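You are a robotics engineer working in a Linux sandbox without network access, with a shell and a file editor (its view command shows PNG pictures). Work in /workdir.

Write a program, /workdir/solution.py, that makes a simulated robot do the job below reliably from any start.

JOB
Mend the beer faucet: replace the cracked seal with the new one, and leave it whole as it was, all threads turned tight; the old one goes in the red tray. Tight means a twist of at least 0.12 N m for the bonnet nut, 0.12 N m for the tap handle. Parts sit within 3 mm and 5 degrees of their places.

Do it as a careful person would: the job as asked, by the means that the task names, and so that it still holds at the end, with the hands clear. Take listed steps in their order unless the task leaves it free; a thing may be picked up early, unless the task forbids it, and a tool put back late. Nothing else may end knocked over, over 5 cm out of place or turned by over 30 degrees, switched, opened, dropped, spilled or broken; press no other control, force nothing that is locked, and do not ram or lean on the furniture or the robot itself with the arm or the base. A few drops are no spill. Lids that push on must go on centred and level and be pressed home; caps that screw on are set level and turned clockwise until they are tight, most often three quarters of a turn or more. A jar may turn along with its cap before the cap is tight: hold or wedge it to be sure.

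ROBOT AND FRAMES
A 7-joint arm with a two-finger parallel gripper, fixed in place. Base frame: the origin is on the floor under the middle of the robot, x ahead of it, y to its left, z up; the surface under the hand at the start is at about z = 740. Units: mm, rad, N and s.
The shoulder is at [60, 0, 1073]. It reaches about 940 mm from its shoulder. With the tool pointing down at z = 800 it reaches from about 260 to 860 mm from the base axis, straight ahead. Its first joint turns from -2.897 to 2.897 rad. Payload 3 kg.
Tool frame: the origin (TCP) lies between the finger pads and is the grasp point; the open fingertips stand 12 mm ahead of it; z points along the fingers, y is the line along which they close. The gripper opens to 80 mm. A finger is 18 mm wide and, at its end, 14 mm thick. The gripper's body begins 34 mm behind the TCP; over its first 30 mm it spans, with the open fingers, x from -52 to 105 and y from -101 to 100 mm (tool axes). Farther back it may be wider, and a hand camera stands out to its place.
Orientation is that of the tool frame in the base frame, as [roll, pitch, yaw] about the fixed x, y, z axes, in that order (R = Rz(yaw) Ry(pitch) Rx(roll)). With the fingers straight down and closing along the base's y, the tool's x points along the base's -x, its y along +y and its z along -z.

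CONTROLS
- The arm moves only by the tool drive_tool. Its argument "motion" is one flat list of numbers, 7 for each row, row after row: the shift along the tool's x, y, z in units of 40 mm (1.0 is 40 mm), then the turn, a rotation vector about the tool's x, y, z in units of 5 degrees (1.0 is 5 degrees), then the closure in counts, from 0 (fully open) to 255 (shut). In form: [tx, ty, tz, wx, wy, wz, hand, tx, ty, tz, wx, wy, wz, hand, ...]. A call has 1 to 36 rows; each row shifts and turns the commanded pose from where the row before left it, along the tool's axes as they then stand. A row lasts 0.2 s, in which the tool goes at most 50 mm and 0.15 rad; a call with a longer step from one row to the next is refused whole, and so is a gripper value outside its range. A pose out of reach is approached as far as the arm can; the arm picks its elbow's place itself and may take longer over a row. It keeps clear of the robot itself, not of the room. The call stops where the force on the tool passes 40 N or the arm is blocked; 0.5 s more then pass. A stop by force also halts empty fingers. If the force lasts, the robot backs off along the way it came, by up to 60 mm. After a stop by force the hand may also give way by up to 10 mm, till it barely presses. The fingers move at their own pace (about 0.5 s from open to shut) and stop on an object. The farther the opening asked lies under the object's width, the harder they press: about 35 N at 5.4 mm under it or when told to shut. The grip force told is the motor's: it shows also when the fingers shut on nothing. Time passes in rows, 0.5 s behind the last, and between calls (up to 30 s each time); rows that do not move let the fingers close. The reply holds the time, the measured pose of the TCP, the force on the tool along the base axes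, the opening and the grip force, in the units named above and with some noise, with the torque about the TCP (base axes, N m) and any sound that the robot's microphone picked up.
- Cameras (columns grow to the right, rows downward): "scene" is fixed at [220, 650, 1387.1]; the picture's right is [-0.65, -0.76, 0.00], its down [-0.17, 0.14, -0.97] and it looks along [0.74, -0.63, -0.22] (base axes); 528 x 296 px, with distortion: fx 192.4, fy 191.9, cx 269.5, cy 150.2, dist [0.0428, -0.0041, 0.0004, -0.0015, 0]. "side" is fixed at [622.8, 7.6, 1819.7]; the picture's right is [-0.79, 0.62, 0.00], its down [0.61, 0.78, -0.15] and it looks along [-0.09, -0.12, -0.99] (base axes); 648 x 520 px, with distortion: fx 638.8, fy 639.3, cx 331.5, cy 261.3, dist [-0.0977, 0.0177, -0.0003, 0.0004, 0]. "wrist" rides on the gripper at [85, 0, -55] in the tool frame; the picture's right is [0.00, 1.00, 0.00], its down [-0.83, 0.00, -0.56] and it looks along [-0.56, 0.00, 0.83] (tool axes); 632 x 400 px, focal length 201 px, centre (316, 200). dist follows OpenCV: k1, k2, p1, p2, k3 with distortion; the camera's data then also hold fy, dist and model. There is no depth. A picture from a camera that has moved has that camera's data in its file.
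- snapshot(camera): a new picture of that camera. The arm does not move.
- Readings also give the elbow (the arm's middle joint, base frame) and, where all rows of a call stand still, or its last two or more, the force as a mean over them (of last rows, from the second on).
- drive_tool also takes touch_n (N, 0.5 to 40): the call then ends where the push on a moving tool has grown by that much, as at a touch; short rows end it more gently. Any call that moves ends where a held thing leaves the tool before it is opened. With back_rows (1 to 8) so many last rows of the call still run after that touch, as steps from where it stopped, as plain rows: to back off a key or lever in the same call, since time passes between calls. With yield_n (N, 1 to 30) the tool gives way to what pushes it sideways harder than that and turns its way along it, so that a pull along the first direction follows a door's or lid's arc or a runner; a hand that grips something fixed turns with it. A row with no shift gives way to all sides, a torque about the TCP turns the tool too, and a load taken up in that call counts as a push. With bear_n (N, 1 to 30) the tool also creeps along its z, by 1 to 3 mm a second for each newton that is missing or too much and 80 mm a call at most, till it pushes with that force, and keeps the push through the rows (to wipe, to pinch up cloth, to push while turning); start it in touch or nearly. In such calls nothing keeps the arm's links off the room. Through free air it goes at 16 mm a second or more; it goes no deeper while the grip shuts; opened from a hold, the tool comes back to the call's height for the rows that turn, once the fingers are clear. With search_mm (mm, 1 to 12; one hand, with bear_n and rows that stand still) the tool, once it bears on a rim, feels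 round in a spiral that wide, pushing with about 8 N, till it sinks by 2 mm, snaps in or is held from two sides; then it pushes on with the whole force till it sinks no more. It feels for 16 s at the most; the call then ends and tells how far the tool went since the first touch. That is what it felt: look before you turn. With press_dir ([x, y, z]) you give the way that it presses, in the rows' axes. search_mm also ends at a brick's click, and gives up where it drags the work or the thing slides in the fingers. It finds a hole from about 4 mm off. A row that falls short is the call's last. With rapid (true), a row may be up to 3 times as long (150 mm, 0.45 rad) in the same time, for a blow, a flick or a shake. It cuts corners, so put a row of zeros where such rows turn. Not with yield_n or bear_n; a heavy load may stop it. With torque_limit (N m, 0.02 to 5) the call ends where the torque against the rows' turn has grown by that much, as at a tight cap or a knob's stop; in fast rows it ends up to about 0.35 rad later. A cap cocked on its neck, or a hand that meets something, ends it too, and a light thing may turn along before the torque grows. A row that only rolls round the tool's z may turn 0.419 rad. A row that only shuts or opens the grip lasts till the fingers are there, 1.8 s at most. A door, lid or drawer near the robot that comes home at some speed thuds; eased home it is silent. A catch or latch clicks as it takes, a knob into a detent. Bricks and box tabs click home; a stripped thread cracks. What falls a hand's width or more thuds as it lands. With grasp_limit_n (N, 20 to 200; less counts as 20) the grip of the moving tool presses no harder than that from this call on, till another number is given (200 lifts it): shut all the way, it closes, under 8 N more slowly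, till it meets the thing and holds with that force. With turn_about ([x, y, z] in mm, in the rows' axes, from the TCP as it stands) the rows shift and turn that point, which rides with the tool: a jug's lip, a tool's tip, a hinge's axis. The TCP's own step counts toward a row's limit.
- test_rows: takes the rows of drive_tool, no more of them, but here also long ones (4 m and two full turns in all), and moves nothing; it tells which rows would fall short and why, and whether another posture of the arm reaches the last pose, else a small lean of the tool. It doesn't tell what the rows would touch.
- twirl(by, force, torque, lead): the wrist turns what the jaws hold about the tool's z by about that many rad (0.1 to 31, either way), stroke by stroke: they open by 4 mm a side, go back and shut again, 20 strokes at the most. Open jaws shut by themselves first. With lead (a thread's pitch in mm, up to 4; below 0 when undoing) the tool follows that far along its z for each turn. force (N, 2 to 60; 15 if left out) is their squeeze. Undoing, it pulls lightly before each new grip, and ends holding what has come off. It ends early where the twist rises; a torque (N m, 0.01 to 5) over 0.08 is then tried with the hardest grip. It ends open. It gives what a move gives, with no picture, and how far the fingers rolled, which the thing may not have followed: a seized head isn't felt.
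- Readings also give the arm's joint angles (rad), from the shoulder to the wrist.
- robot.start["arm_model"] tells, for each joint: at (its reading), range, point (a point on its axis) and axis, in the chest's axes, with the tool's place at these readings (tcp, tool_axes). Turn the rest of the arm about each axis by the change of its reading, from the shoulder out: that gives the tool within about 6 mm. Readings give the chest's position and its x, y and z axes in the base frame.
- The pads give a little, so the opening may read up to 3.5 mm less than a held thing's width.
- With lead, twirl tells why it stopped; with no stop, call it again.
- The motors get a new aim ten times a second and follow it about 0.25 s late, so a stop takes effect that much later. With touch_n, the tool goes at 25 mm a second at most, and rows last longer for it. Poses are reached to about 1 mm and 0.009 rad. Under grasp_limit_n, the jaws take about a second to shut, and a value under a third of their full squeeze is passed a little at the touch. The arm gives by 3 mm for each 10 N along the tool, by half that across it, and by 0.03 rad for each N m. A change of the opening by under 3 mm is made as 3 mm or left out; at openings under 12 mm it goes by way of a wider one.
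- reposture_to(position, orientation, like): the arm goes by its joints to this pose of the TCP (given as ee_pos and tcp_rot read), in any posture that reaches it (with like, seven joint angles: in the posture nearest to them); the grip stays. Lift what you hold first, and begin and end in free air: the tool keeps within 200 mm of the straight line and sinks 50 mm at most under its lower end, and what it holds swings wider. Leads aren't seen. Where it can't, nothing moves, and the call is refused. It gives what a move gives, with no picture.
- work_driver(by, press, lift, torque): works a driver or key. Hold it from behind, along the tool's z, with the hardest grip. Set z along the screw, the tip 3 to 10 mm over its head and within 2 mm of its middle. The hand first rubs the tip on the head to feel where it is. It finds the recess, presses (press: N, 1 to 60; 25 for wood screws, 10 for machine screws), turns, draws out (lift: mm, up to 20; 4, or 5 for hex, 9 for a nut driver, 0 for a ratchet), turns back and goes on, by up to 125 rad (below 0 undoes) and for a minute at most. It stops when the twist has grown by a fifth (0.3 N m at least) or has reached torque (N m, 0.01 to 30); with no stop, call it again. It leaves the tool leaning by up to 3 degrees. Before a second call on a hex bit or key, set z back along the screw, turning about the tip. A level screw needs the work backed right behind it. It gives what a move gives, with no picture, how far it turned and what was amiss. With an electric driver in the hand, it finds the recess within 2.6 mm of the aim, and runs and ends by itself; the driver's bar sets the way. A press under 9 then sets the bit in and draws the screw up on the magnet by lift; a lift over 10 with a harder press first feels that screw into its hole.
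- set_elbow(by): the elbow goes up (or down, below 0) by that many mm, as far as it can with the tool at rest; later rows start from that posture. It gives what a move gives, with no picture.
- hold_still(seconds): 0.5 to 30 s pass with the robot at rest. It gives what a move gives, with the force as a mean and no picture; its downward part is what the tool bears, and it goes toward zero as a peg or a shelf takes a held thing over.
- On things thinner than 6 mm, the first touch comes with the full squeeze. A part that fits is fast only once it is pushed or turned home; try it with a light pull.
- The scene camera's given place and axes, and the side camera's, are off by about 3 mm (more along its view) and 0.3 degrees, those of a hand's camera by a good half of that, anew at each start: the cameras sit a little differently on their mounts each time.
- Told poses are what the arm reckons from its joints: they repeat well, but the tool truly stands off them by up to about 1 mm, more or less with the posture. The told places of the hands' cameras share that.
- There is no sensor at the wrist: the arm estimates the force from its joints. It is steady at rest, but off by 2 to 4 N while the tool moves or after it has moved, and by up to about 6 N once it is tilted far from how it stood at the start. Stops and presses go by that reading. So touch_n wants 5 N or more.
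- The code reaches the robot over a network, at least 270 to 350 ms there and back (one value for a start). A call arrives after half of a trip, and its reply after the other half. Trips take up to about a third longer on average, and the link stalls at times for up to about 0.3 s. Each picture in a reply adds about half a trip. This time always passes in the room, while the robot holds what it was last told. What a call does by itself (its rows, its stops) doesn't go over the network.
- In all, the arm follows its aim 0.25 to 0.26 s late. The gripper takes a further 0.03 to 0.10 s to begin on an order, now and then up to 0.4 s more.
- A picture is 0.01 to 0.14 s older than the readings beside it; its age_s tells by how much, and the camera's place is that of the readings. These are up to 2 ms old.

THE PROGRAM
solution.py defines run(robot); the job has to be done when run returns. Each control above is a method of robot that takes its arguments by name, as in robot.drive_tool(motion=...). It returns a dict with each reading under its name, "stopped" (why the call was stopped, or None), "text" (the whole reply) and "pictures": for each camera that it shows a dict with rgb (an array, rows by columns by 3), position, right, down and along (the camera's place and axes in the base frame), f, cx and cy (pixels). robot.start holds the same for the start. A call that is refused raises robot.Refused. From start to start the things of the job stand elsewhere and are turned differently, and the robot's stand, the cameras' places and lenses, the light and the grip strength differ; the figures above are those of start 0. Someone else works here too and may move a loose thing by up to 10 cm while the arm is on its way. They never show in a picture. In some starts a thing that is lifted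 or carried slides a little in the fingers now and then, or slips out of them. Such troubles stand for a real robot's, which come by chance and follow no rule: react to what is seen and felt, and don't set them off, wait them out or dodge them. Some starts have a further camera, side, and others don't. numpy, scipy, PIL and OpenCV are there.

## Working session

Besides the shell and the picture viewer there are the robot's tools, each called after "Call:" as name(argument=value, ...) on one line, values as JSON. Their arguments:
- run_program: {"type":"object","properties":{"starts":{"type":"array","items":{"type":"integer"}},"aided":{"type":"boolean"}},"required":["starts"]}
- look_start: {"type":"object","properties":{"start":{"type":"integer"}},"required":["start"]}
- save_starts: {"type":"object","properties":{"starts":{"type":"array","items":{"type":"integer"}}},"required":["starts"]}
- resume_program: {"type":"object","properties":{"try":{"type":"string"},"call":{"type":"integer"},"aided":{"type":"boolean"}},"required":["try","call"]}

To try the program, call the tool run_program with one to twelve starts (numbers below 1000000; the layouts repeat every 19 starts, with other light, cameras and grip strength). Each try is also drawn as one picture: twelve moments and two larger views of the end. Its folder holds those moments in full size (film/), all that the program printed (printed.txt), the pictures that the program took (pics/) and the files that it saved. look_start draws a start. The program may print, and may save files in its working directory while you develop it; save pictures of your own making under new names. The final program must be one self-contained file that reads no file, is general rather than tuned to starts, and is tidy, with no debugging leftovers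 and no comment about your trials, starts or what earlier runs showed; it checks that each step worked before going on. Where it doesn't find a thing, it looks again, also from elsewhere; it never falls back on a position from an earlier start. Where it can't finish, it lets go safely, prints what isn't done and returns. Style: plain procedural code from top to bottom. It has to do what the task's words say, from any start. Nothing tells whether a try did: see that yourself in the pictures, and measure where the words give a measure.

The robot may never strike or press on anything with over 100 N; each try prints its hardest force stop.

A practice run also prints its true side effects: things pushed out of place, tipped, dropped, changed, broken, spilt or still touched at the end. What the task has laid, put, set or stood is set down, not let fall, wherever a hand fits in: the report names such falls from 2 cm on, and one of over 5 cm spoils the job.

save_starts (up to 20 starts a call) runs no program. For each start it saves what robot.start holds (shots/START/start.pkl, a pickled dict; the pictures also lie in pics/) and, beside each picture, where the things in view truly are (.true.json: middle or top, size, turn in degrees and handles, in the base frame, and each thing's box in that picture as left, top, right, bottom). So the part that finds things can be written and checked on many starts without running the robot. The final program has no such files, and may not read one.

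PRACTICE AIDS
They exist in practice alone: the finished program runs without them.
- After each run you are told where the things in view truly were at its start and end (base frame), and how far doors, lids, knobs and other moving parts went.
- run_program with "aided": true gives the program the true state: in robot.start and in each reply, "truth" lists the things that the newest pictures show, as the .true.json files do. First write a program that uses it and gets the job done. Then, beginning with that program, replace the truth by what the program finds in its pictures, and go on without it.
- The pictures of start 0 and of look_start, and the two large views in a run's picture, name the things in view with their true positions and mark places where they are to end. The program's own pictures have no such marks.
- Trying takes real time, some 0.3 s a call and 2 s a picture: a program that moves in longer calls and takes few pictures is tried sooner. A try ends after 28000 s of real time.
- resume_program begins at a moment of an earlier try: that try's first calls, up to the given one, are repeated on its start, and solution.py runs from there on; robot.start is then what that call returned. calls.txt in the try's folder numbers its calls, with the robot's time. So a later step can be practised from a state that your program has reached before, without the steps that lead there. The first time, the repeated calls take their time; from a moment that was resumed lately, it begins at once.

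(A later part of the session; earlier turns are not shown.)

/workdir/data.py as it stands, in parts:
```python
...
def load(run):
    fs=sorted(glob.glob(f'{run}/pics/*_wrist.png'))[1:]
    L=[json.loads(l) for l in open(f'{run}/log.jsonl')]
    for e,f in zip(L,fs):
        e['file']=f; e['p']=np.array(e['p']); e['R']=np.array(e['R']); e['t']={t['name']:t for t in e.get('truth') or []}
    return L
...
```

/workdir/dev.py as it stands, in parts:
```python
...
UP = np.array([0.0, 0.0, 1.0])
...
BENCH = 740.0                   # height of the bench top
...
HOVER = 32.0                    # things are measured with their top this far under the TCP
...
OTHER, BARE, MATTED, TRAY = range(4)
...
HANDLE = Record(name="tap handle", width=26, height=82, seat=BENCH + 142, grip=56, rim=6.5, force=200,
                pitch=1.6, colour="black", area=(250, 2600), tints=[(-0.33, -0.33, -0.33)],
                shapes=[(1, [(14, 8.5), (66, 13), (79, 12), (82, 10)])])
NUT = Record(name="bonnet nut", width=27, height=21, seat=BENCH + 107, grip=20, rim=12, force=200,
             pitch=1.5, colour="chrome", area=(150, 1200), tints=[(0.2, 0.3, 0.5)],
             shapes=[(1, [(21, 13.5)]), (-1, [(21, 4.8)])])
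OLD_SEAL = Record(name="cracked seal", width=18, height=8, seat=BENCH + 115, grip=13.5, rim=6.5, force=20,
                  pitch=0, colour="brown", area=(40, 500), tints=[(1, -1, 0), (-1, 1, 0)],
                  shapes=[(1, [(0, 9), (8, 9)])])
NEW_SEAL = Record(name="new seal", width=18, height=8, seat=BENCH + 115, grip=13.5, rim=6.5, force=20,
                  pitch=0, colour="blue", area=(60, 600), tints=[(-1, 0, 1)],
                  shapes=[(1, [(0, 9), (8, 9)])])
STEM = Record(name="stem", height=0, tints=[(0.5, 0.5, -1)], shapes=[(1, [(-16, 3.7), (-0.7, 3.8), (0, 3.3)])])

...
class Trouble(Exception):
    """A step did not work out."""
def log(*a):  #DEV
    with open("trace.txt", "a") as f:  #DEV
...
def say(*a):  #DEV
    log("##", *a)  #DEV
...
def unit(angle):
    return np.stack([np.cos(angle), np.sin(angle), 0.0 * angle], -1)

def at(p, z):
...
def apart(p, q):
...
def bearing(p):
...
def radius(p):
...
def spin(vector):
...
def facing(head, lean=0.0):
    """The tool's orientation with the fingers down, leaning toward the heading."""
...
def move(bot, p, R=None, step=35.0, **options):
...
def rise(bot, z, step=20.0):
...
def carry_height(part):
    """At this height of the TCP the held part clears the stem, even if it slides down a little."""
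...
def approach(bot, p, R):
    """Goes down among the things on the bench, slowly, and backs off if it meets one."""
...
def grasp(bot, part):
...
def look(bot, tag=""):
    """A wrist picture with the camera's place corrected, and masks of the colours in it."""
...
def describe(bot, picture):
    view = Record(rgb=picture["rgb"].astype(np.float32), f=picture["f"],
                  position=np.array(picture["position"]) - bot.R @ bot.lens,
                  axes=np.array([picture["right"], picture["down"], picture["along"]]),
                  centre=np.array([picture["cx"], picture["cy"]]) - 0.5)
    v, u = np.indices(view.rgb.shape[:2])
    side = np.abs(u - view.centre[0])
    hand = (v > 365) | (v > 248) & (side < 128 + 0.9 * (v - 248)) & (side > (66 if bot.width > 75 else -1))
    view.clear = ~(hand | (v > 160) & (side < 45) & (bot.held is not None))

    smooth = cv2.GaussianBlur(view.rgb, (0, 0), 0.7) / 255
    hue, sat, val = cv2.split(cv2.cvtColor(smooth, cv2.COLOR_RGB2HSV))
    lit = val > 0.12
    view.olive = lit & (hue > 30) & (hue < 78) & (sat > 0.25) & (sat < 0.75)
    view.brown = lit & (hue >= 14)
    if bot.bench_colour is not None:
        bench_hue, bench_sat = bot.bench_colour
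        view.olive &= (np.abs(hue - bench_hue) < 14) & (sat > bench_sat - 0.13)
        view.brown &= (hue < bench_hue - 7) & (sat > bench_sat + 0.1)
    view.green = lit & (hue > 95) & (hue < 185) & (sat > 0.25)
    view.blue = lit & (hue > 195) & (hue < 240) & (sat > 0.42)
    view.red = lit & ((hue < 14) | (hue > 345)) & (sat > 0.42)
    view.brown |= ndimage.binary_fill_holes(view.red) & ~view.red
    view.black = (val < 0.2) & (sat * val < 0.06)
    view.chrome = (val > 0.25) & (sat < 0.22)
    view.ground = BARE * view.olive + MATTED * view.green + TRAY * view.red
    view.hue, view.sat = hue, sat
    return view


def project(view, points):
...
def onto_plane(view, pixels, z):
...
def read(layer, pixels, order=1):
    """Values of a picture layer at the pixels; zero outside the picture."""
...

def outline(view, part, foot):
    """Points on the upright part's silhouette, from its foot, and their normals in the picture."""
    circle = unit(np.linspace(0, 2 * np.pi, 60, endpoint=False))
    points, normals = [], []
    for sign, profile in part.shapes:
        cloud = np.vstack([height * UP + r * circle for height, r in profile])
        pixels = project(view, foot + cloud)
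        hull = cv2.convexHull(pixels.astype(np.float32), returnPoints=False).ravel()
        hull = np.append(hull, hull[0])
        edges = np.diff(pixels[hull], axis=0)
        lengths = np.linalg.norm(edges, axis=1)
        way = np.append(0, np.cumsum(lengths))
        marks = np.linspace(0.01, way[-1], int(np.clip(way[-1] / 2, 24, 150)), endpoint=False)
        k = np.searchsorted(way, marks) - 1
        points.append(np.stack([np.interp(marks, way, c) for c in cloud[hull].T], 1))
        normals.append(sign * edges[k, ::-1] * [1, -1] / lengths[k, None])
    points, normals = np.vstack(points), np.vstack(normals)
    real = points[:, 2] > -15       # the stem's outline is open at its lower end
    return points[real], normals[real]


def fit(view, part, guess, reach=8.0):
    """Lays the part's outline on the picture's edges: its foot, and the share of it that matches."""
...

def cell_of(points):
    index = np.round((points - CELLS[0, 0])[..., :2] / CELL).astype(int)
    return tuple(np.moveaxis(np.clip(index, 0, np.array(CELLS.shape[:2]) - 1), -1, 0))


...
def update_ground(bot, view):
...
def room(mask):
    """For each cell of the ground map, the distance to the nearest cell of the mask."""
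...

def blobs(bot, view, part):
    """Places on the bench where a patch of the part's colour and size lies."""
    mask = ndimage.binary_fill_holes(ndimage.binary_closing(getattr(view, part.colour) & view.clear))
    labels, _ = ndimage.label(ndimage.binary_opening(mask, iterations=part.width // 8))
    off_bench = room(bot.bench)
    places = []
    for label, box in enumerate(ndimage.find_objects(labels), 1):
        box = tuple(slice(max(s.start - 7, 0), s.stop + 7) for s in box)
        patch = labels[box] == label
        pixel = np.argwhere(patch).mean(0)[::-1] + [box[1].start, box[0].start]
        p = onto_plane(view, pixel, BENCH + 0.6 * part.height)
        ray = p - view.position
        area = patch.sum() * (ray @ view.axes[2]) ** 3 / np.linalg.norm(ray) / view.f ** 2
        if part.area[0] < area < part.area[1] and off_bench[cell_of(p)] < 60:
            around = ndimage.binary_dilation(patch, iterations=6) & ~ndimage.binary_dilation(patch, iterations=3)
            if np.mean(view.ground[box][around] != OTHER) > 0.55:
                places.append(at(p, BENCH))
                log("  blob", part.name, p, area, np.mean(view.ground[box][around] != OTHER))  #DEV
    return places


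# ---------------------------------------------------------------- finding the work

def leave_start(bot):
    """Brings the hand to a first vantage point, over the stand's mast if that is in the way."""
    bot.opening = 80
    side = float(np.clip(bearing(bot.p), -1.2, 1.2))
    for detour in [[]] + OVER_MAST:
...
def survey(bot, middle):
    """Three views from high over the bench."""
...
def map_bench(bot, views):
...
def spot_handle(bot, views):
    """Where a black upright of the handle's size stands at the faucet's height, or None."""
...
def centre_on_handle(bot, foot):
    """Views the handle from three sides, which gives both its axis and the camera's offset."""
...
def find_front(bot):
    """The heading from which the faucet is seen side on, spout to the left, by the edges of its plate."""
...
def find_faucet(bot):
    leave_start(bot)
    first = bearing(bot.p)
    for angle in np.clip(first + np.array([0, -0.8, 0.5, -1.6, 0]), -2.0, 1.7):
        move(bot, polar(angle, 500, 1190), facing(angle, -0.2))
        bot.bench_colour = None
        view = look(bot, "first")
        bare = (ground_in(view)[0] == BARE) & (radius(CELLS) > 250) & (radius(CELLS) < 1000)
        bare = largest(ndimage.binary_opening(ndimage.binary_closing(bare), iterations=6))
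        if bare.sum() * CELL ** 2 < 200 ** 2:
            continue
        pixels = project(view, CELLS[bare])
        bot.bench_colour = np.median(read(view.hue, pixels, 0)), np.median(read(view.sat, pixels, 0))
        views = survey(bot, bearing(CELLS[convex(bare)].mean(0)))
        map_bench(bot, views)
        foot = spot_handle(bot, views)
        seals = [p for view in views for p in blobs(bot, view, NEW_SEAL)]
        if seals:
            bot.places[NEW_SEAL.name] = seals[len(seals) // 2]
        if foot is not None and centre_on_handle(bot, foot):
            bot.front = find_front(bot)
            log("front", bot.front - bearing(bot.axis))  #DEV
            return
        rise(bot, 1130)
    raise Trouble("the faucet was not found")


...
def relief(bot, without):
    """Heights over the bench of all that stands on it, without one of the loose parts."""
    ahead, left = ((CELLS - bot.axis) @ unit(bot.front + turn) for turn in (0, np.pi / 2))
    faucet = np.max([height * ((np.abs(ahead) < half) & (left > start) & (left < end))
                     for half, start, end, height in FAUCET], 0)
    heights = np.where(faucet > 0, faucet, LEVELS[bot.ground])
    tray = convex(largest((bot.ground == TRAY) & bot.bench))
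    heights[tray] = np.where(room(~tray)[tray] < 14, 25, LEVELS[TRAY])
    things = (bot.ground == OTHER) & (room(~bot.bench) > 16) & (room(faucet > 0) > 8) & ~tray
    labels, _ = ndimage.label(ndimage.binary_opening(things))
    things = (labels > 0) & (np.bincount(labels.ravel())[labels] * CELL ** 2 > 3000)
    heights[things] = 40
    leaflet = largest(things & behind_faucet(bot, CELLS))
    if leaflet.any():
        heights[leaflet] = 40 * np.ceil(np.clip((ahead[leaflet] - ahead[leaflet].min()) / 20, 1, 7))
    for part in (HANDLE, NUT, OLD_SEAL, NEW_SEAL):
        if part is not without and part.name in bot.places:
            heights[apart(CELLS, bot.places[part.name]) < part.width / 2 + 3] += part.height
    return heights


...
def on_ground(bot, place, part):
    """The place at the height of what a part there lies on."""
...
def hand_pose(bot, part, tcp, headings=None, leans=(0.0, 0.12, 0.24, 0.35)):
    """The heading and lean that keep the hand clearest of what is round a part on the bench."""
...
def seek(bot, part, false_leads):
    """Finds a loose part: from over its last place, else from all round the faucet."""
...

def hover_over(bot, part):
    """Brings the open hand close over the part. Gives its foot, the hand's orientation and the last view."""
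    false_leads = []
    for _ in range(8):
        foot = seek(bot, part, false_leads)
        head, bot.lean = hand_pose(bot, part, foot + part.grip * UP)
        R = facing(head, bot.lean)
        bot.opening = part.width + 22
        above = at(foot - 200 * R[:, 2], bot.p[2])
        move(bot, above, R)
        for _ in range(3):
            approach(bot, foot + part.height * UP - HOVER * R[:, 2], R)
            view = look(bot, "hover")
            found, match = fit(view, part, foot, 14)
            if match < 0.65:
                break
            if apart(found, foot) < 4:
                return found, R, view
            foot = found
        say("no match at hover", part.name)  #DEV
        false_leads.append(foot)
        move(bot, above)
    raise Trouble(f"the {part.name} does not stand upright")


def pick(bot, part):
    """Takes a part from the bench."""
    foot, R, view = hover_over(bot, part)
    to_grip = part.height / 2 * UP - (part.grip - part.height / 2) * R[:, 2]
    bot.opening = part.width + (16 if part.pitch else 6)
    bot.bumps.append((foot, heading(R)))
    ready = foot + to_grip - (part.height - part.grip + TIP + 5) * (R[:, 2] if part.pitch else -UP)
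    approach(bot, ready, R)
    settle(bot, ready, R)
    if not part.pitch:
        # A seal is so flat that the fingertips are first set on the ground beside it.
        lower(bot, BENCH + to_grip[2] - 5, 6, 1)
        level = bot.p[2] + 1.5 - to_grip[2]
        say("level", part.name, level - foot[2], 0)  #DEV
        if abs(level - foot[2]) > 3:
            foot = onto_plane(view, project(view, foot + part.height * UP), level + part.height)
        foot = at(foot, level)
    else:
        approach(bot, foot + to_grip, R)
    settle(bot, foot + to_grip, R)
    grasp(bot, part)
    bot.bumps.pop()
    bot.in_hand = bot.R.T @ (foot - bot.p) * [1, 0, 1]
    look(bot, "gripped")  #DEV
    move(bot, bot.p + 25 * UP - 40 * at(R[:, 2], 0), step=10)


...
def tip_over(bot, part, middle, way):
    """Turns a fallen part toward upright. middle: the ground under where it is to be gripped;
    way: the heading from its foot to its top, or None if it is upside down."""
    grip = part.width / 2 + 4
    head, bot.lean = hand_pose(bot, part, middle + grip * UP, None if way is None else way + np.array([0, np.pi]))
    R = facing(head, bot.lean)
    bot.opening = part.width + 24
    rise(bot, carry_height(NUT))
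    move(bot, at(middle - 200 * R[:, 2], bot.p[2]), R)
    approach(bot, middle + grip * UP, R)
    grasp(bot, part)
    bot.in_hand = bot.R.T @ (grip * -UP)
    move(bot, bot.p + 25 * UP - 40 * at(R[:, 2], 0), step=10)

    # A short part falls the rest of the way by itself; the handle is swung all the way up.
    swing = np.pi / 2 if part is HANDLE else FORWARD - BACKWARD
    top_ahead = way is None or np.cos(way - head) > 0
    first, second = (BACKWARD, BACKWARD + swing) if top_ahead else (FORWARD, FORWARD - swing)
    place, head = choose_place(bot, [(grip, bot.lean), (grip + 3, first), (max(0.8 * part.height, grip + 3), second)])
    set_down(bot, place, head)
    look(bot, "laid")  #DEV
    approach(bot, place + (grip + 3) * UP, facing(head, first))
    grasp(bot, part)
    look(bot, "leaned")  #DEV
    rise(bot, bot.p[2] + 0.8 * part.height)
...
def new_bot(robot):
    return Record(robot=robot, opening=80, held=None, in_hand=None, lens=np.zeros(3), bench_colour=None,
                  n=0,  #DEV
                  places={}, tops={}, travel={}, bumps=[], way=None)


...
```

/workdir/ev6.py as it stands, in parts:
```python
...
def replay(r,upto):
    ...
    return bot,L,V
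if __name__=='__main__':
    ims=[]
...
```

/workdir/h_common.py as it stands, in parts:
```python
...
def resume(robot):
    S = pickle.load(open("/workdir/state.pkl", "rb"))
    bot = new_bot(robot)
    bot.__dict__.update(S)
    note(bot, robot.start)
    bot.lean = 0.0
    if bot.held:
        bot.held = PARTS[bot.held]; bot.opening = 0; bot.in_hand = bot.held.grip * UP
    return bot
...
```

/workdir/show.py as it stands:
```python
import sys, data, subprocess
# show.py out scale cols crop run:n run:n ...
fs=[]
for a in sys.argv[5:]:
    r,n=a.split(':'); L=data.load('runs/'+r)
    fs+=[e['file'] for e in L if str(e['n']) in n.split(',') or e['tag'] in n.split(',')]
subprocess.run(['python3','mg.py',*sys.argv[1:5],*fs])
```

View /workdir/v/a.png

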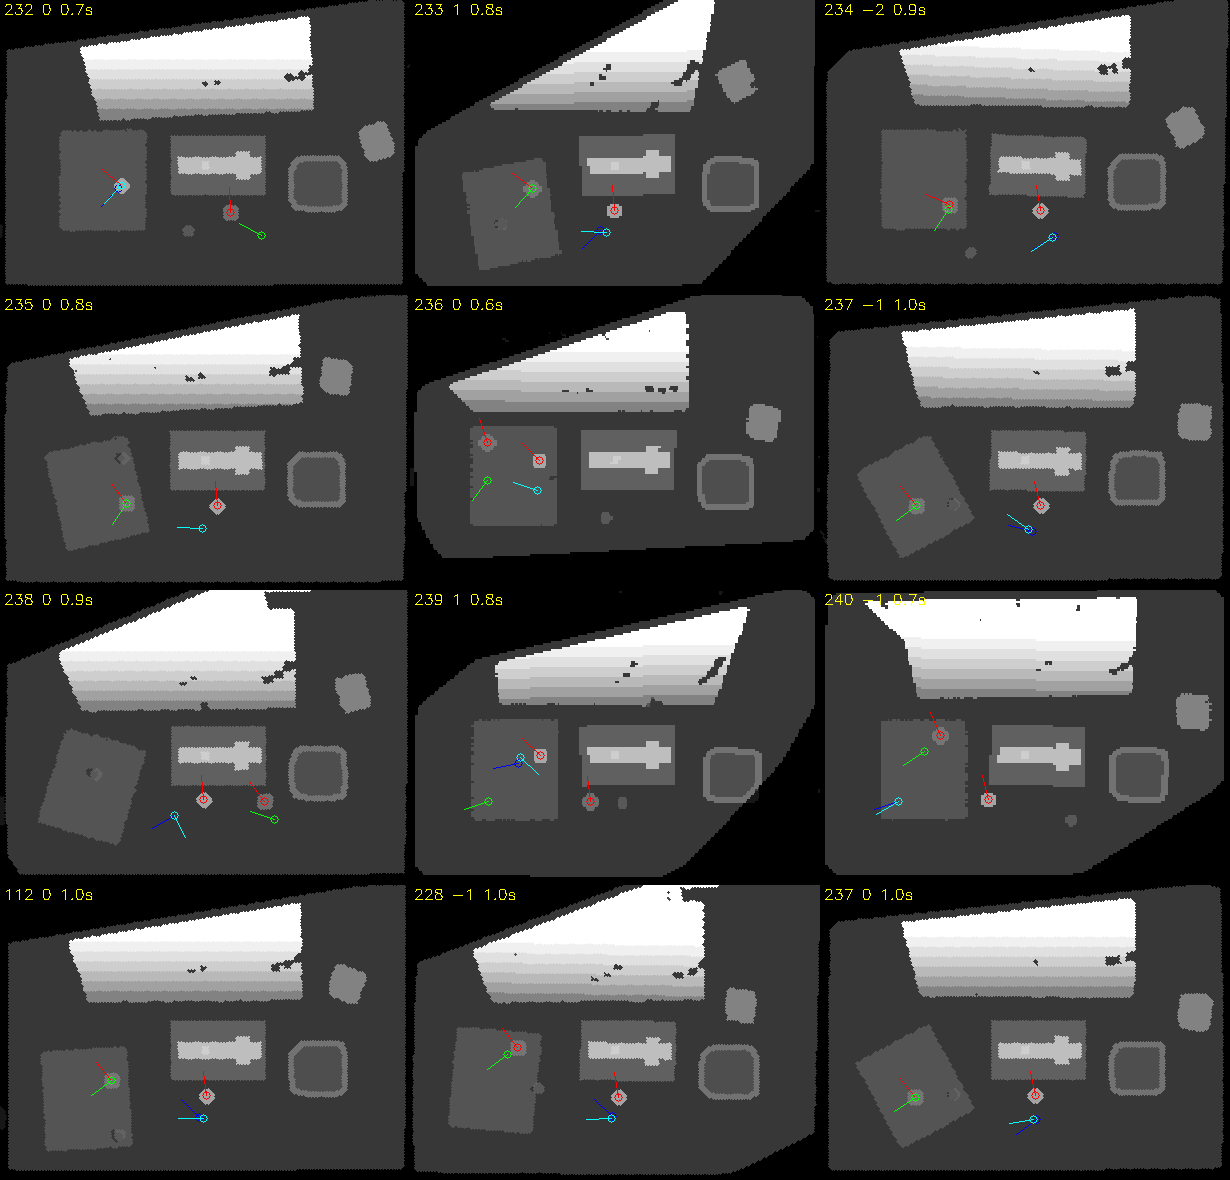

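```bash
cd /workdir && python - <<'E'
from ev6 import *
for r in sorted(glob.glob('runs/02[57]_*')):
    L=data.load(r); ax=np.array([e['t']['bonnet nut']['centre'] for e in L if 'bonnet nut' in e['t']][0])
    print(r, 'axis bearing',round(bearing(ax),2),'r',round(radius(ax)),[round(bearing(e['p']),2) for e in L if e['tag'] in('first','survey')])
E
python - <<'E'
s=open('/workdir/dev.py').read()
a=s.index("    if leaflet.any():"); b=s.index("    for part in (HANDLE, NUT, OLD_SEAL, NEW_SEAL):")
s=s[:a]+'''    if leaflet.any():
        depth = ahead - ahead[leaflet].min()
        foot = left[leaflet & (depth < 40)]
        slope = (depth >= 0) & (left >= foot.min()) & (left <= foot.max())
        heights[slope] = 40 * np.ceil(np.clip(depth[slope] / 20, 1, 7))
'''+s[b:]
open('/workdir/dev.py','w').write(s)
E
cat dev.py h_common.py h1.py > solution.py
```

```text
runs/025_start228 axis bearing -0.23 r 603 [np.float64(0.14), np.float64(0.0), np.float64(-0.33), np.float64(-0.66)]
runs/025_start229 axis bearing 1.32 r 595 [np.float64(1.2), np.float64(1.4), np.float64(1.07), np.float64(0.73)]
runs/025_start231 axis bearing 1.39 r 622 [np.float64(1.2), np.float64(1.47), np.float64(1.14), np.float64(0.81)]
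runs/025_start232 axis bearing 1.24 r 683 [np.float64(1.2), np.float64(1.51), np.float64(1.18), np.float64(0.85)]
runs/025_start233 axis bearing 0.56 r 584 [np.float64(1.2), np.float64(1.14), np.float64(0.81), np.float64(0.48)]
runs/025_start234 axis bearing 1.21 r 728 [np.float64(1.2), np.float64(1.46), np.float64(1.12), np.float64(0.8)]
runs/025_start235 axis bearing 1.31 r 706 [np.float64(1.2), np.float64(1.51), np.float64(1.18), np.float64(0.85)]
runs/025_start236 axis bearing 0.53 r 515 [np.float64(-0.41), np.float64(0.38), np.float64(0.05), np.float64(-0.28)]
runs/025_start237 axis bearing 1.15 r 709 [np.float64(1.19), np.float64(1.4), np.float64(1.07), np.float64(0.74)]
runs/025_start238 axis bearing 1.41 r 691 [np.float64(1.2), np.float64(1.66), np.float64(1.33), np.float64(1.0)]
runs/025_start239 axis bearing 0.61 r 542 [np.float64(0.89), np.float64(1.15), np.float64(0.82), np.float64(0.49)]
runs/025_start240 axis bearing 0.61 r 542 [np.float64(0.14), np.float64(0.9), np.float64(0.57), np.float64(0.24)]
runs/027_start112 axis bearing 1.24 r 683 [np.float64(1.2), np.float64(1.5), np.float64(1.17), np.float64(0.84)]
runs/027_start228 axis bearing -0.23 r 603 [np.float64(0.14), np.float64(0.0), np.float64(-0.33), np.float64(-0.66)]
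runs/027_start237 axis bearing 1.15 r 709 [np.float64(1.19), np.float64(1.4), np.float64(1.07), np.float64(0.74)]
runs/027_start242 axis bearing 1.21 r 728 [np.float64(0.99), np.float64(1.5), np.float64(1.16), np.float64(0.84)]
runs/027_start244 axis bearing 0.64 r 682 [np.float64(0.54), np.float64(0.64), np.float64(0.31), np.float64(-0.02)]
runs/027_start3 axis bearing 1.39 r 622 [np.float64(1.2), np.float64(1.64), np.float64(1.32), np.float64(0.99)]
```

Call:
resume_program(try="027_start228", call=202, aided=true)

```text
start 228: the program crashed; ended at 363 s after 20 calls; force stops 1, the hardest at 40 N; side effects: faucet body is still touched; picture: runs/030_start228/film.png
truly, at the start (base frame, mm): new seal middle [702.0, 25.0, 750.0], turned 121.0 degrees; bonnet nut middle [647.0, -138.0, 857.0], turned -135.0 degrees; tap handle middle [647.0, -138.0, 923.0], turned -135.0 degrees; faucet scrap top [460.0, -269.0, 744.0], turned -135.0 degrees
truly, at the end (base frame, mm): new seal middle [702.0, 25.0, 750.0], turned 121.0 degrees; bonnet nut middle [709.0, -20.0, 754.0], turned 42.0 degrees; tap handle middle [547.0, -67.0, 781.0], turned 98.0 degrees; cracked seal middle [661.0, -143.0, 859.0], turned -141.0 degrees; faucet scrap top [460.0, -269.0, 744.0], turned -135.0 degrees; beer faucet middle [641.0, -158.0, 819.0], turned -141.0 degrees; bar mat middle [774.0, 69.0, 743.0], turned -140.0 degrees; faucet leaflet middle [810.0, -251.0, 873.0], turned -134.0 degrees; red tray middle [460.0, -269.0, 752.0], turned -135.0 degrees; table football ball middle [536.0, -371.0, 761.0], turned 125.0 degrees; odds dish middle [536.0, -371.0, 749.0], turned -145.0 degrees
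DROP from [ 94.  82. 937.]
nut [677. -49. 754.] 90
 width 20.7 [678. -49. 754.] 90 heading 0.720749799058203
STOP 362.6 stopped in row 5: the force on the tool passed its limit at 40 N (the readings are from after the stop); the commanded pose is now the measured one
Traceback (most recent call last):
  File "solution.py", line 1092, in run
    move(bot, foot + 53 * UP, facing(h)); look(bot, "hover")
    ~~~~^^^^^^^^^^^^^^^^^^^^^^^^^^^^^^^^
  File "solution.py", line 169, in move
    return drive(bot, path(bot, bot.p, bot.R, head0, p, R, head1, step), **options)
  File "solution.py", line 145, in drive
    raise Trouble(f"the arm was stopped: {reply['stopped']}")
<run_path>.Trouble: the arm was stopped: stopped in row 5: the force on the tool passed its limit at 40 N (the readings are from after the stop); the commanded pose is now the measured one
```

```bash
cd /workdir && python show.py v/a.png 3.5 3 256,110,376,280 030_start228:3,4,6
```

```text
(no output)
```

View /workdir/v/a.png

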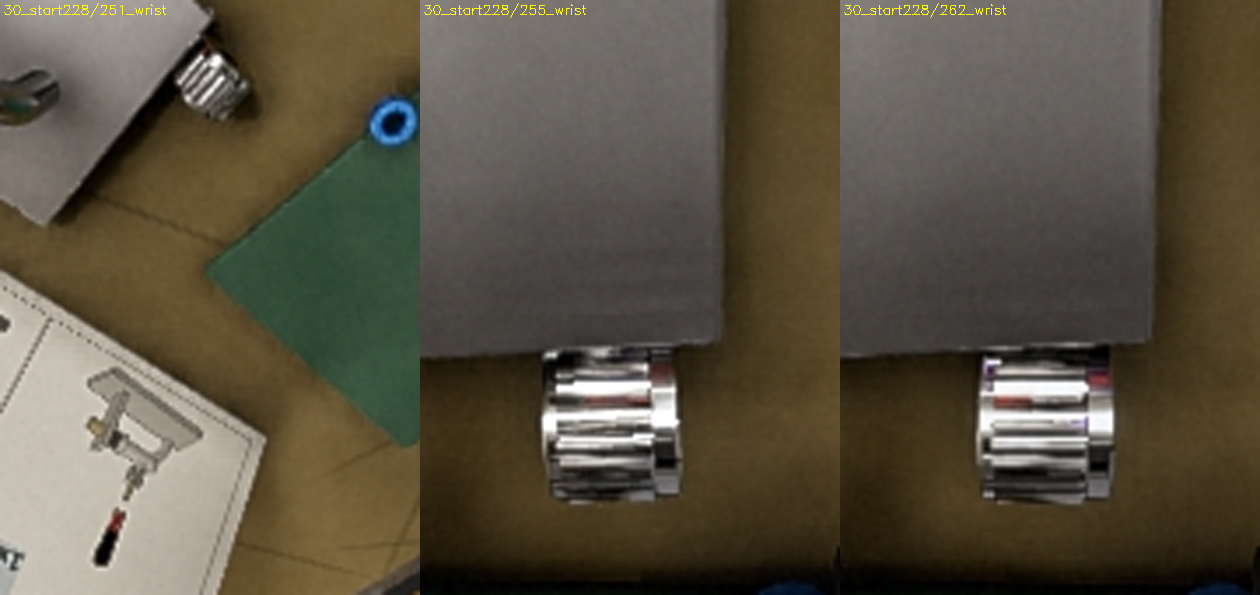

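```bash
cd /workdir && python - <<'E'
s=open('dev.py').read()
def sub(a,b,new):
    global s
    i=s.index(a); j=s.index(b,i); s=s[:i]+new+s[j:]
def rep(a,b):
    global s
    assert s.count(a)==1,(a,s.count(a)); s=s.replace(a,b)

rep('''def outline(view, part, foot):
    """Points on the upright part's silhouette, from its foot, and their normals in the picture."""
''','''def outline(view, part, foot):
    """Points on the part's silhouette, from its foot, and their normals in the picture."""
''')
rep('''        cloud = np.vstack([height * UP + r * circle for height, r in profile])
''','''        cloud = np.vstack([height * UP + r * circle for height, r in profile])
        if hasattr(part, "way"):
            cloud = cloud @ spin(part.tilt * unit(part.way + np.pi / 2)).T + part.height * UP
''')
rep('''def cell_of(points):''','''def on_its_side(part, way):
    """The part as it lies with its top toward a heading; its foot is then under its thickest place."""
    middle, tilt = (65, 1.51) if part is HANDLE else (part.height / 2, np.pi / 2)
    return Record(name=part.name, height=part.width / 2, tints=part.tints, way=way, tilt=tilt,
                  shapes=[(1, [(height - middle, r) for height, r in part.shapes[0][1]])])


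def fit_lying(view, part, guess):
    """The foot, heading and match of a part that lies on its side."""
    ways = np.arange(0, 2 * np.pi, 0.17)
    for reach in (14 + part.height / 5, 6):
        fits = [(*fit(view, on_its_side(part, way), guess, reach), way) for way in ways]
        guess, match, way = max(fits, key=lambda result: result[1])
        ways = way + np.linspace(-0.12, 0.12, 9)
    return guess, way, match


def fit_knurls(view, guess):
    """The foot and heading of the nut on its side, and how strong its stripes are.

    Its outline is lost in what it mirrors, but its knurls show as stripes along its axis."""
    offsets = np.arange(-36, 36.1, 0.6)
    points = guess + np.stack(np.meshgrid(offsets, offsets, [NUT.width - 3], indexing="ij"), -1)[:, :, 0]
    patch = np.log(read(view.rgb.mean(2) + 30, project(view, points)) + 1)
    slopes = np.gradient(patch - ndimage.gaussian_filter(patch, 3))
    doubled = (slopes[0] + 1j * slopes[1]) ** 2
    stripes = ndimage.gaussian_filter(doubled / (np.abs(doubled) + 0.004), 11)
    best = np.unravel_index((np.abs(stripes) * (apart(points, guess) < 20)).argmax(), stripes.shape)
    log("  knurls", points[best], np.angle(stripes[best]) / 2 + np.pi / 2, np.abs(stripes[best]))  #DEV
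    return at(points[best], guess[2]), np.angle(stripes[best]) / 2 + np.pi / 2, np.abs(stripes[best])


def cell_of(points):''')
rep('''    view.chrome = (val > 0.25) & (sat < 0.22)
    view.ground = BARE * view.olive + MATTED * view.green + TRAY * view.red
''','''    view.ground = BARE * view.olive + MATTED * view.green + TRAY * view.red
    usual = cv2.medianBlur(np.uint8(255 * smooth), 45) / 255
    view.chrome = (np.abs(smooth - usual).max(2) > 0.06 + 0.15 * usual.max(2)) & (sat < 0.3) & lit
    view.lit = lit
''')
sub('def blobs(','# ---------------------------------------------------------------- finding the work','''def blobs(bot, view, part):
    """Places on the bench where a patch of the part's colour and size lies."""
    pixels = np.stack(np.indices(view.clear.shape)[::-1], -1).astype(float)
    heights = ndimage.maximum_filter(relief(bot, part), 3)
    free = view.clear.copy()
    for height in range(30, 200, 10):
        free &= heights[cell_of(onto_plane(view, pixels, BENCH + height))] < height
    floor = (view.ground != OTHER) | (heights[cell_of(onto_plane(view, pixels, BENCH + 12))] >= 12)
    mask = ndimage.binary_fill_holes(ndimage.binary_closing(getattr(view, part.colour) & free, iterations=2))
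    labels, _ = ndimage.label(ndimage.binary_opening(mask, iterations=part.width // 8))
    off_bench = room(bot.bench)
    places = []
    for label, box in enumerate(ndimage.find_objects(labels), 1):
        box = tuple(slice(max(s.start - 7, 0), s.stop + 7) for s in box)
        patch = labels[box] == label
        p = onto_plane(view, pixels[box][patch].mean(0), BENCH + 0.6 * part.height)
        ray = p - view.position
        area = patch.sum() * (ray @ view.axes[2]) ** 3 / np.linalg.norm(ray) / view.f ** 2
        if part.area[0] < area < part.area[1] and off_bench[cell_of(p)] < 30:
            around = ndimage.binary_dilation(patch, iterations=6) & ~ndimage.binary_dilation(patch, iterations=3)
            if np.mean(floor[box][around]) > 0.4:
                places.append(at(p, BENCH))
                log("  blob", part.name, p, area, np.mean(floor[box][around]))  #DEV
    return places


''')
rep('''    view.lit = lit
''','')
rep('''STEM = Record(''','''UPTURNED_NUT = Record(name=NUT.name, height=NUT.height, tints=NUT.tints,
                      shapes=[(1, [(21, 13.2)]), (-1, [(21, 10.3)])])
STEM = Record(''')
sub('''        foot = spot_handle(bot, views)
''','''        rise(bot, 1130)''','''        foot = spot_handle(bot, views)
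        if foot is not None and centre_on_handle(bot, foot):
            views = survey(bot, bearing(bot.axis) - 0.08)
            map_bench(bot, views)
            bot.front = find_front(bot)
            log("front", bot.front - bearing(bot.axis))  #DEV
            seals = [p for view in views for p in blobs(bot, view, NEW_SEAL)]
            if seals:
                bot.places[NEW_SEAL.name] = seals[len(seals) // 2]
            return
''')
open('dev.py','w').write(s)
E
cat > ev9.py <<'E'
# recall and false leads of blobs() on stored high views
from ev6 import *
import pickle
PARTS={p.name:p for p in (HANDLE,NUT,OLD_SEAL,NEW_SEAL)}
def state(r):
    L=data.load(r)
    if any(e['tag']=='survey' for e in L):
        bot,L,V=replay(r,4); bot.front=find_front(bot); return bot,L,V
    S=pickle.load(open(r+'/state.pkl','rb')); bot=Record(bumps=[],**S)
    def V(e):
        bot.R,bot.lens,bot.width,bot.held=e['R'],np.array(e['lens']),e['w'],e['held']
        return describe(bot,data.pic(e))
    return bot,L,V
if __name__=='__main__':
  tot={}
  for r in sorted(sum([glob.glob(a) for a in sys.argv[1:]],[])):
    bot,L,V=state(r); T={}; cnt=0; seen=set()
    for e in L:
        T.update(e['t'])
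        if e['tag']!='high' or e['held']: continue
        key=tuple(np.round(e['p']/30))+tuple(tuple(T[n]['centre']) for n in PARTS if n in T)
        if key in seen: continue
        seen.add(key); v=V(e); update_ground(bot,v)
        bot.places={n:at(T[n]['centre'],740) for n in PARTS if n in T and 700<T[n]['centre'][2]<800}
        for n,place in list(bot.places.items()):
            B=blobs(bot,v,PARTS[n]); near=apart(place,e['p'])<120
            d=[apart(b,place) for b in B]; hit=min(d,default=999)<(45 if n=='tap handle' else 15)
            F=[b for b,x in zip(B,d) if x>45]
            t=tot.setdefault(n,[0,0,0,0]); t[0]+=near; t[1]+=near and hit; t[2]+=1; t[3]+=len(F)
            fr=lambda b:np.round([(b-bot.axis)@unit(bot.front),(b-bot.axis)@unit(bot.front+np.pi/2)]).astype(int)
            if near and not hit: print('MISS',r[5:],e['n'],n,fr(place),T[n]['tilt'],np.round(d))
            if F: print('  false',r[5:],e['n'],n,*[fr(b) for b in F])
  print(tot)
E
cp state.pkl runs/029_start228/; cp state.pkl runs/030_start228/; time python ev9.py 'runs/02[679]_*' 'runs/030*' > ev9.out; grep -v false ev9.out; grep false ev9.out | shuf -n 50 --random-source=dev.py | sort -k4
```

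```text
MISS 026_start228 27 bonnet nut [-184 -130] 0 [291. 276. 269. 230. 435.]
MISS 026_start229 27 bonnet nut [-148 -299] 0 [128. 258. 180. 302.]
MISS 026_start231 27 bonnet nut [-198 -171] 0 [308. 193. 516. 245. 273.]
MISS 026_start237 35 cracked seal [ -33 -222] 0 []
MISS 026_start241 39 bonnet nut [-166 -188] 0 [239. 273. 224. 209. 271.]
MISS 026_start244 33 bonnet nut [-177 -113] 0 [327. 308. 213. 534. 426.]
MISS 026_start245 28 bonnet nut [-193 -138] 0 [285. 305. 243. 325.]
MISS 026_start245 75 cracked seal [ -47 -223] 0 []
MISS 027_start237 25 bonnet nut [-105  231] 0 [343. 179. 223. 218.]
MISS 027_start242 25 bonnet nut [-91 163] 0 [283. 219. 320. 359.]
MISS 027_start3 35 bonnet nut [-115  -43] 0 [ 99. 464. 119. 261. 335. 355.]
{'tap handle': [np.int64(34), np.int64(34), 124, 88], 'bonnet nut': [np.int64(33), np.int64(24), 85, 369], 'cracked seal': [np.int64(22), np.int64(20), 132, 95], 'new seal': [np.int64(31), np.int64(31), 34, 0]}
  false 026_start243 39 bonnet nut [  -6 -399] [  48 -346] [ -30 -113] [-49  57] [  42 -110] [-150  388]
  false 026_start243 37 bonnet nut [  95 -310] [ -42 -113] [ 98 207]
  false 026_start238 29 bonnet nut [  96 -288] [ -43 -114] [-51 -32] [ 137 -261] [  95 -163] [ 91 215] [147 393]
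  false 026_start243 49 bonnet nut [ -32 -109] [  55 -409] [  47 -331] [  45 -107] [ 336 -269] [ 328 -195]
  false 026_start243 41 bonnet nut [ -33 -109] [  53 -409] [  45 -105] [ 333 -271] [ 330 -195]
  false 026_start234 27 bonnet nut [ -44 -402] [-262  322] [  59 -307] [-41  49] [ 145 -400]
  false 026_start245 21 bonnet nut [ -50 -121] [-54 -60] [-124    9] [-39  59] [48 61] [106  48] [107 201]
  false 026_start241 32 bonnet nut [ -57 -115] [-62 -58] [ 322 -290] [-91 406] [ 87 395]
  false 026_start245 53 bonnet nut [ -94 -402] [ -50 -406] [-42  50] [  90 -288]
  false 030_start228 3 bonnet nut [ 112 -220] [-174  390]
  false 026_start242 53 bonnet nut [-146 -302] [-51 -57] [  -4 -410] [ 107 -181] [451 652]
  false 026_start243 23 bonnet nut [-182 -182] [  51 -338] [  74 -310] [ 165 -421] [  46 -114] [-40  50] [ 325 -397] [ 98 205]
  false 026_start237 32 bonnet nut [-39  66] [45 67] [110  -4] [110 190]
  false 026_start241 43 bonnet nut [-41  57] [-50 -54] [ -44 -406] [  31 -292] [  80 -417]
  false 026_start243 36 bonnet nut [-41  63] [103  54] [ 99 150] [ 98 219]
  false 026_start244 26 bonnet nut [-42  61] [95 61] [ 97 232]
  false 026_start238 22 bonnet nut [-43  64] [92 53] [ 90 228]
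  false 026_start245 71 bonnet nut [-52  61] [-21  63] [49 59]
  false 026_start243 40 bonnet nut [104  21] [53 64] [ 99 225]
  false 026_start243 42 bonnet nut [49 63]
  false 026_start243 39 cracked seal [   3 -269] [  2 403] [ 21 403]
  false 026_start229 20 cracked seal [   4 -270]
  false 026_start238 61 cracked seal [   4 -270]
  false 026_start238 29 cracked seal [   4 -272]
  false 026_start243 20 cracked seal [   5 -268] [ 181 -448] [144 418]
  false 026_start243 37 cracked seal [   5 -271]
  false 026_start228 44 cracked seal [   5 -272] [-149  410] [-106  408]
  false 026_start231 27 cracked seal [  -1 -273]
  false 026_start242 21 cracked seal [  -1 -279] [  44 -293]
  false 026_start245 35 cracked seal [ -11 -277] [ 58 395] [ 89 398]
  false 026_start241 78 cracked seal [ -97 -267] [ 178 -436] [ 200 -425]
  false 026_start241 75 cracked seal [-108  424]
  false 026_start229 35 cracked seal [-66 405]
  false 026_start231 20 tap handle [ -41 -144] [ 26 349] [107 348]
  false 026_start242 21 tap handle [ -67 -146]
  false 027_start237 47 tap handle [ -67 -148]
  false 026_start234 35 tap handle [ -68 -156]
  false 027_start3 35 tap handle [ -68 -156]
  false 026_start228 53 tap handle [ -72 -151]
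  false 026_start243 37 tap handle [ -72 -155] [194 352]
  false 026_start245 31 tap handle [ -73 -152]
  false 026_start245 36 tap handle [ -77 -153]
  false 026_start228 44 tap handle [ 131 -382]
  false 026_start244 33 tap handle [ 152 -389]
  false 027_start3 46 tap handle [-11  83]
  false 026_start241 62 tap handle [-147  355]
  false 026_start241 76 tap handle [-16  96]
  false 026_start243 38 tap handle [-20  76]
  false 026_start244 26 tap handle [-31  73]
  false 026_start243 42 tap handle [-7 74]
real	2m8.225s
user	2m8.955s
sys	0m0.896s
```

```bash
cd /workdir && cat > t1.py <<'E'
from ev9 import *
ims=[]
for r,n,name in [('026_start228',27,'bonnet nut'),('027_start3',35,'bonnet nut'),('027_start237',25,'bonnet nut'),('026_start243',36,'bonnet nut'),('030_start228',3,'bonnet nut'),('026_start245',53,'bonnet nut'),('026_start237',35,'cracked seal'),('026_start245',75,'cracked seal')]:
    bot,L,V=state('runs/'+r); e=L[n-1]; v=V(e); u=project(v,np.array(e['t'][name]['centre'])).astype(int)
    u=np.clip(u,30,[600,370]); c=(slice(u[1]-30,u[1]+30),slice(u[0]-30,u[0]+30))
    m=np.dstack([v.chrome if 'nut' in name else v.brown,v.ground==0,v.black]).astype(np.uint8)*255
    ims.append(np.vstack([cv2.resize(x,None,fx=3,fy=3,interpolation=0) for x in (v.rgb[c][...,::-1].astype(np.uint8),m[c])]))
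cv2.imwrite('v/a.png',np.hstack(ims))
E
python t1.py
```

```text
(no output)
```

View /workdir/v/a.png

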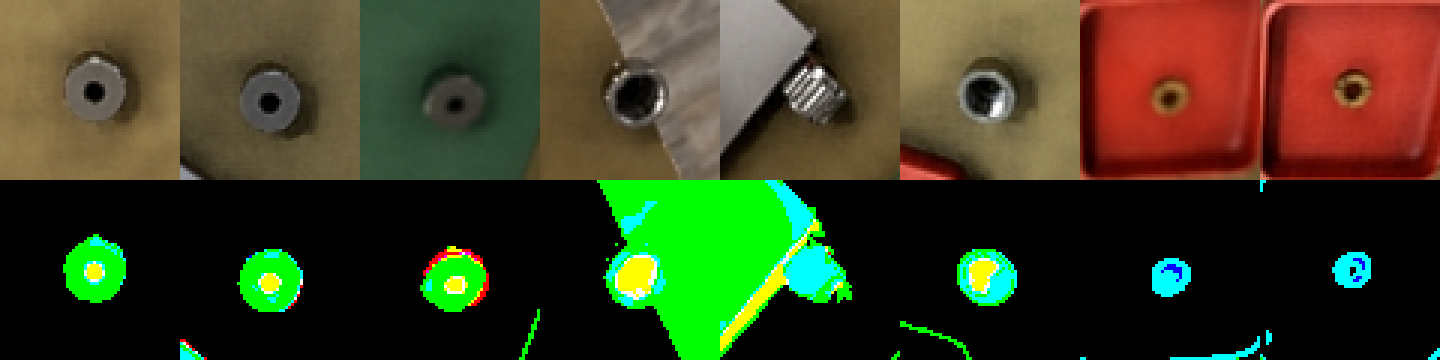

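```bash
cd /workdir && python - <<'E'
s=open('dev.py').read()
def sub(a,b,new):
    global s
    i=s.index(a); j=s.index(b,i); s=s[:i]+new+s[j:]
def rep(a,b):
    global s
    assert s.count(a)==1,(a,s.count(a)); s=s.replace(a,b)
sub('    usual = cv2.medianBlur','    view.hue, view.sat','''    view.chrome = (view.ground == OTHER) & ~view.black & (sat < 0.4)
''')
sub('def blobs(','    off_bench = room','''def blobs(bot, view, part):
    """Places on the bench where a patch of the part's colour and size lies."""
    pixels = np.stack(np.indices(view.clear.shape)[::-1], -1).astype(float)
    heights = ndimage.maximum_filter(relief(bot, part), 3)
    free = view.clear.copy()
    for height in range(30, 200, 10):
        free &= heights[cell_of(onto_plane(view, pixels, BENCH + height))] < height
    raised = heights[cell_of(onto_plane(view, pixels, BENCH + 10))] >= 12
    floor = (view.ground != OTHER) | raised
    mask = ndimage.binary_fill_holes(ndimage.binary_closing(getattr(view, part.colour) & free, iterations=2))
    if part is not HANDLE:
        mask &= bot.bench[cell_of(onto_plane(view, pixels, BENCH))]
    if part is NUT:
        mask &= ~raised
    labels, _ = ndimage.label(ndimage.binary_opening(mask, iterations=part.width // 9))
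''')
sub('def hover_over','def pick(','''def posture(bot, view, part, guess):
    """How the part rests near the guess: ("upright", "upturned", "lying" or None, its foot, its heading)."""
    foot, match = fit(view, part, guess, 14)
    if part is NUT:
        other_foot, other_match = fit(view, UPTURNED_NUT, guess, 14)
        if other_match > max(match, 0.65):
            return "upturned", other_foot, None
    if match > 0.65:
        return "upright", foot, None
    foot, way, match = fit_knurls(view, guess) if part is NUT else fit_lying(view, part, guess)
    if part is not HANDLE and np.cos(way - bot.way) < 0:
        way += np.pi        # its ends look alike, so the way in which it was last tipped decides
    return "lying" if match > (0.3 if part is NUT else 0.55) else None, foot, way


def hover_over(bot, part):
    """Brings the open hand close over the part, standing it up first if it has fallen.

    Gives its foot, the hand's orientation and the last view."""
    false_leads = []
    for _ in range(9):
        foot = seek(bot, part, false_leads)
        head, bot.lean = hand_pose(bot, part, foot + part.grip * UP)
        R = facing(head, bot.lean)
        bot.opening = part.width + 22
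        above = at(foot - 200 * R[:, 2], bot.p[2])
        move(bot, above, R)
        for _ in range(3):
            approach(bot, foot + part.height * UP - HOVER * R[:, 2], R)
            view = look(bot, "hover")
            state, found, way = posture(bot, view, part, foot)
            log("  posture", state, found, way)  #DEV
            if state != "upright":
                break
            if apart(found, foot) < 4:
                return found, R, view
            foot = found
        move(bot, above)
        if state in ("upturned", "lying"):
            print(f"The {part.name} has fallen over; standing it up.")
            tip_over(bot, part, on_ground(bot, found, part), way)
        else:
            say("no match at hover", part.name)  #DEV
            false_leads.append(foot)
    raise Trouble(f"the {part.name} does not stand upright")


''')
rep('''    rise(bot, carry_height(NUT))
    move(bot, at(middle - 200 * R[:, 2], bot.p[2]), R)
    approach(bot, middle + grip * UP, R)
    grasp(bot, part)
    bot.in_hand = bot.R.T @ (grip * -UP)
''','''    move(bot, at(middle - 200 * R[:, 2], bot.p[2]), R)
    bot.bumps.append((middle, head))
    approach(bot, middle + grip * UP - 12 * R[:, 2], R)
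    if move(bot, middle + grip * UP, step=2, touch_n=7):
        rise(bot, bot.p[2] + 3)
    grasp(bot, part)
    bot.bumps.pop()
    bot.in_hand = bot.R.T @ (grip * -UP)
''')
rep("way=None)","way=0.0)")
open('dev.py','w').write(s)
E
time python ev9.py 'runs/02[679]_*' 'runs/030*' > ev9.out; grep -v false ev9.out; grep false ev9.out | grep -v "cracked\|handle" | shuf -n 30 --random-source=dev.py | sort -k4
cat > ev10.py <<'E'
# posture() on stored hover views against the truth
from ev9 import *
if __name__=='__main__':
  for r in sorted(sum([glob.glob(a) for a in sys.argv[2:]],[])):
    bot,L,V=state(r); bot.way=0; seen=set()
    for e in L:
        if e['tag']!='hover': continue
        for n,t in e['t'].items():
            if n not in PARTS: continue
            P=PARTS[n]; c=np.array(t['centre']); g=at(e['p']+HOVER*e['R'][:,2],740 if c[2]-(P.height/2 if t['tilt']<20 or t['tilt']>160 else P.width/2)<743 else 746)
            if c[2]>800 or abs(e['p'][2]-740-P.height-HOVER)>16 or apart(g,c)>45: continue
            if t['tilt']<20 and sys.argv[1]=='fallen': continue
            key=(n,tuple(np.round(e['p']/8)))
            if key in seen: continue
            seen.add(key); v=V(e); m=[]
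            dev.log=lambda *a:m.append(round(float(a[-1]),2)); st,foot,way=posture(bot,v,P,g); dev.log=lambda *a:None
            print(r[5:],e['n'],n,t['tilt'],st,np.round((foot-c)[:2],1),None if way is None else round(np.degrees(way)),m[:2],m[2:] and max(m[2:]))
E
python ev10.py fallen 'runs/02[5679]_*' 'runs/030*'; python ev10.py all 'runs/027*' | grep nut
```

```text
MISS 026_start237 35 cracked seal [ -33 -222] 0 []
MISS 026_start245 75 cracked seal [ -47 -223] 0 []
MISS 027_start242 25 bonnet nut [-91 163] 0 [96.]
MISS 027_start242 36 bonnet nut [-91 163] 0 []
{'tap handle': [np.int64(34), np.int64(34), 124, 104], 'bonnet nut': [np.int64(33), np.int64(31), 85, 42], 'cracked seal': [np.int64(22), np.int64(20), 132, 70], 'new seal': [np.int64(31), np.int64(31), 34, 0]}
  false 026_start243 39 bonnet nut [ -76 -400] [-238  -17] [ 348 -406]
  false 026_start228 27 bonnet nut [ 325 -382]
  false 026_start243 23 bonnet nut [-104 -395] [-242 -163] [-181 -183] [ 328 -387] [ 336 -244]
  false 026_start242 21 bonnet nut [-110   68]
  false 027_start242 25 bonnet nut [-110   69]
  false 026_start243 20 bonnet nut [-113 -395] [-242 -168] [-189 -110] [ 327 -389] [ 333 -243]
  false 026_start245 21 bonnet nut [-124    9]
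  false 026_start245 72 bonnet nut [-125   13]
  false 026_start245 38 bonnet nut [-125   14]
  false 026_start245 41 bonnet nut [-125   14]
  false 026_start245 75 bonnet nut [-125   15]
  false 026_start245 35 bonnet nut [-128   12]
  false 026_start245 43 bonnet nut [-128   13]
  false 026_start241 32 bonnet nut [-132   81]
  false 026_start229 20 bonnet nut [-140  -26]
  false 026_start242 53 bonnet nut [-146 -303] [  57 -282] [ 319 -329]
  false 026_start242 37 bonnet nut [-148 -302] [ -78 -403] [ 319 -328]
  false 026_start234 20 bonnet nut [-179  104]
  false 026_start243 24 bonnet nut [-182 -184]
  false 026_start242 29 bonnet nut [-192 -189] [ -92 -400]
  false 026_start242 45 bonnet nut [-193 -189] [ -97 -400]
  false 026_start243 31 bonnet nut [-241   65]
  false 026_start243 36 bonnet nut [-241   69]
  false 026_start243 37 bonnet nut [-241  -85]
  false 026_start243 40 bonnet nut [-34 130]
  false 027_start3 25 bonnet nut [-93  84]
025_start238 43 tap handle 87 lying [24.5 -3.1] 352 [0.13, 0.42] 0.87
026_start244 28 new seal 180 upright [ 1.2 -0.5] None [0.82] []
026_start245 32 tap handle 87 None [-15.1  -9.1] 252 [0.22, 0.18] 0.51
026_start245 56 bonnet nut 180 upturned [-0.1 -0.1] None [0.79, 0.95] []
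026_start245 83 bonnet nut 180 upturned [-0.7  0.1] None [0.8, 0.86] []
027_start244 72 tap handle 87 lying [-18.4  12. ] 146 [0.18, 0.14] 0.9
027_start244 96 tap handle 87 lying [-18.5  12.2] 146 [0.18, 0.16] 0.9
030_start228 4 bonnet nut 90 lying [-1.1 -3.7] 313 [0.38, 0.4] 0.42
030_start228 5 bonnet nut 90 lying [-2.6 -4.9] 313 [0.33, 0.38] 0.39
027_start112 36 bonnet nut 0 upright [ 0.5 -0.6] None [0.96, 0.56] []
027_start112 37 bonnet nut 0 upright [ 0.7 -0.7] None [0.93, 0.56] []
027_start228 36 bonnet nut 0 upright [0.6 0.4] None [0.94, 0.55] []
027_start237 36 bonnet nut 0 upright [0.1 0.4] None [0.74, 0.47] []
027_start237 37 bonnet nut 0 upright [-0.1 -0.3] None [0.87, 0.56] []
027_start242 37 bonnet nut 0 upright [-1.  -1.6] None [0.95, 0.59] []
027_start244 39 bonnet nut 0 upright [ 0.4 -1.3] None [0.98, 0.59] []
027_start3 36 bonnet nut 0 upright [0.2 0.2] None [0.89, 0.55] []
real	2m8.090s
user	2m8.915s
sys	0m0.867s
```

```bash
cd /workdir && cat > t1.py <<'E'
from ev9 import *
ims=[]
for a in sys.argv[1:]:
    r,n,name=a.split(':'); name=[k for k in PARTS if name in k][0]; n=int(n)
    bot,L,V=state('runs/'+r); e=L[n-1]; v=V(e); u=project(v,np.array(e['t'][name]['centre'])).astype(int)
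    w=30 if e['tag']=='high' else 75
    u=np.clip(u,w,[632-w,400-w]); c=(slice(u[1]-w,u[1]+w),slice(u[0]-w,u[0]+w))
    m=np.dstack([getattr(v,PARTS[name].colour),v.ground==0,v.black]).astype(np.uint8)*255
    ims.append(np.vstack([cv2.resize(x,(240,240),interpolation=0) for x in (v.rgb[c][...,::-1].astype(np.uint8),m[c])]))
cv2.imwrite('v/a.png',np.hstack(ims))
E
python t1.py 027_start242:25:nut 027_start242:36:nut 026_start245:32:handle 026_start245:75:crack
```

```text
(no output)
```

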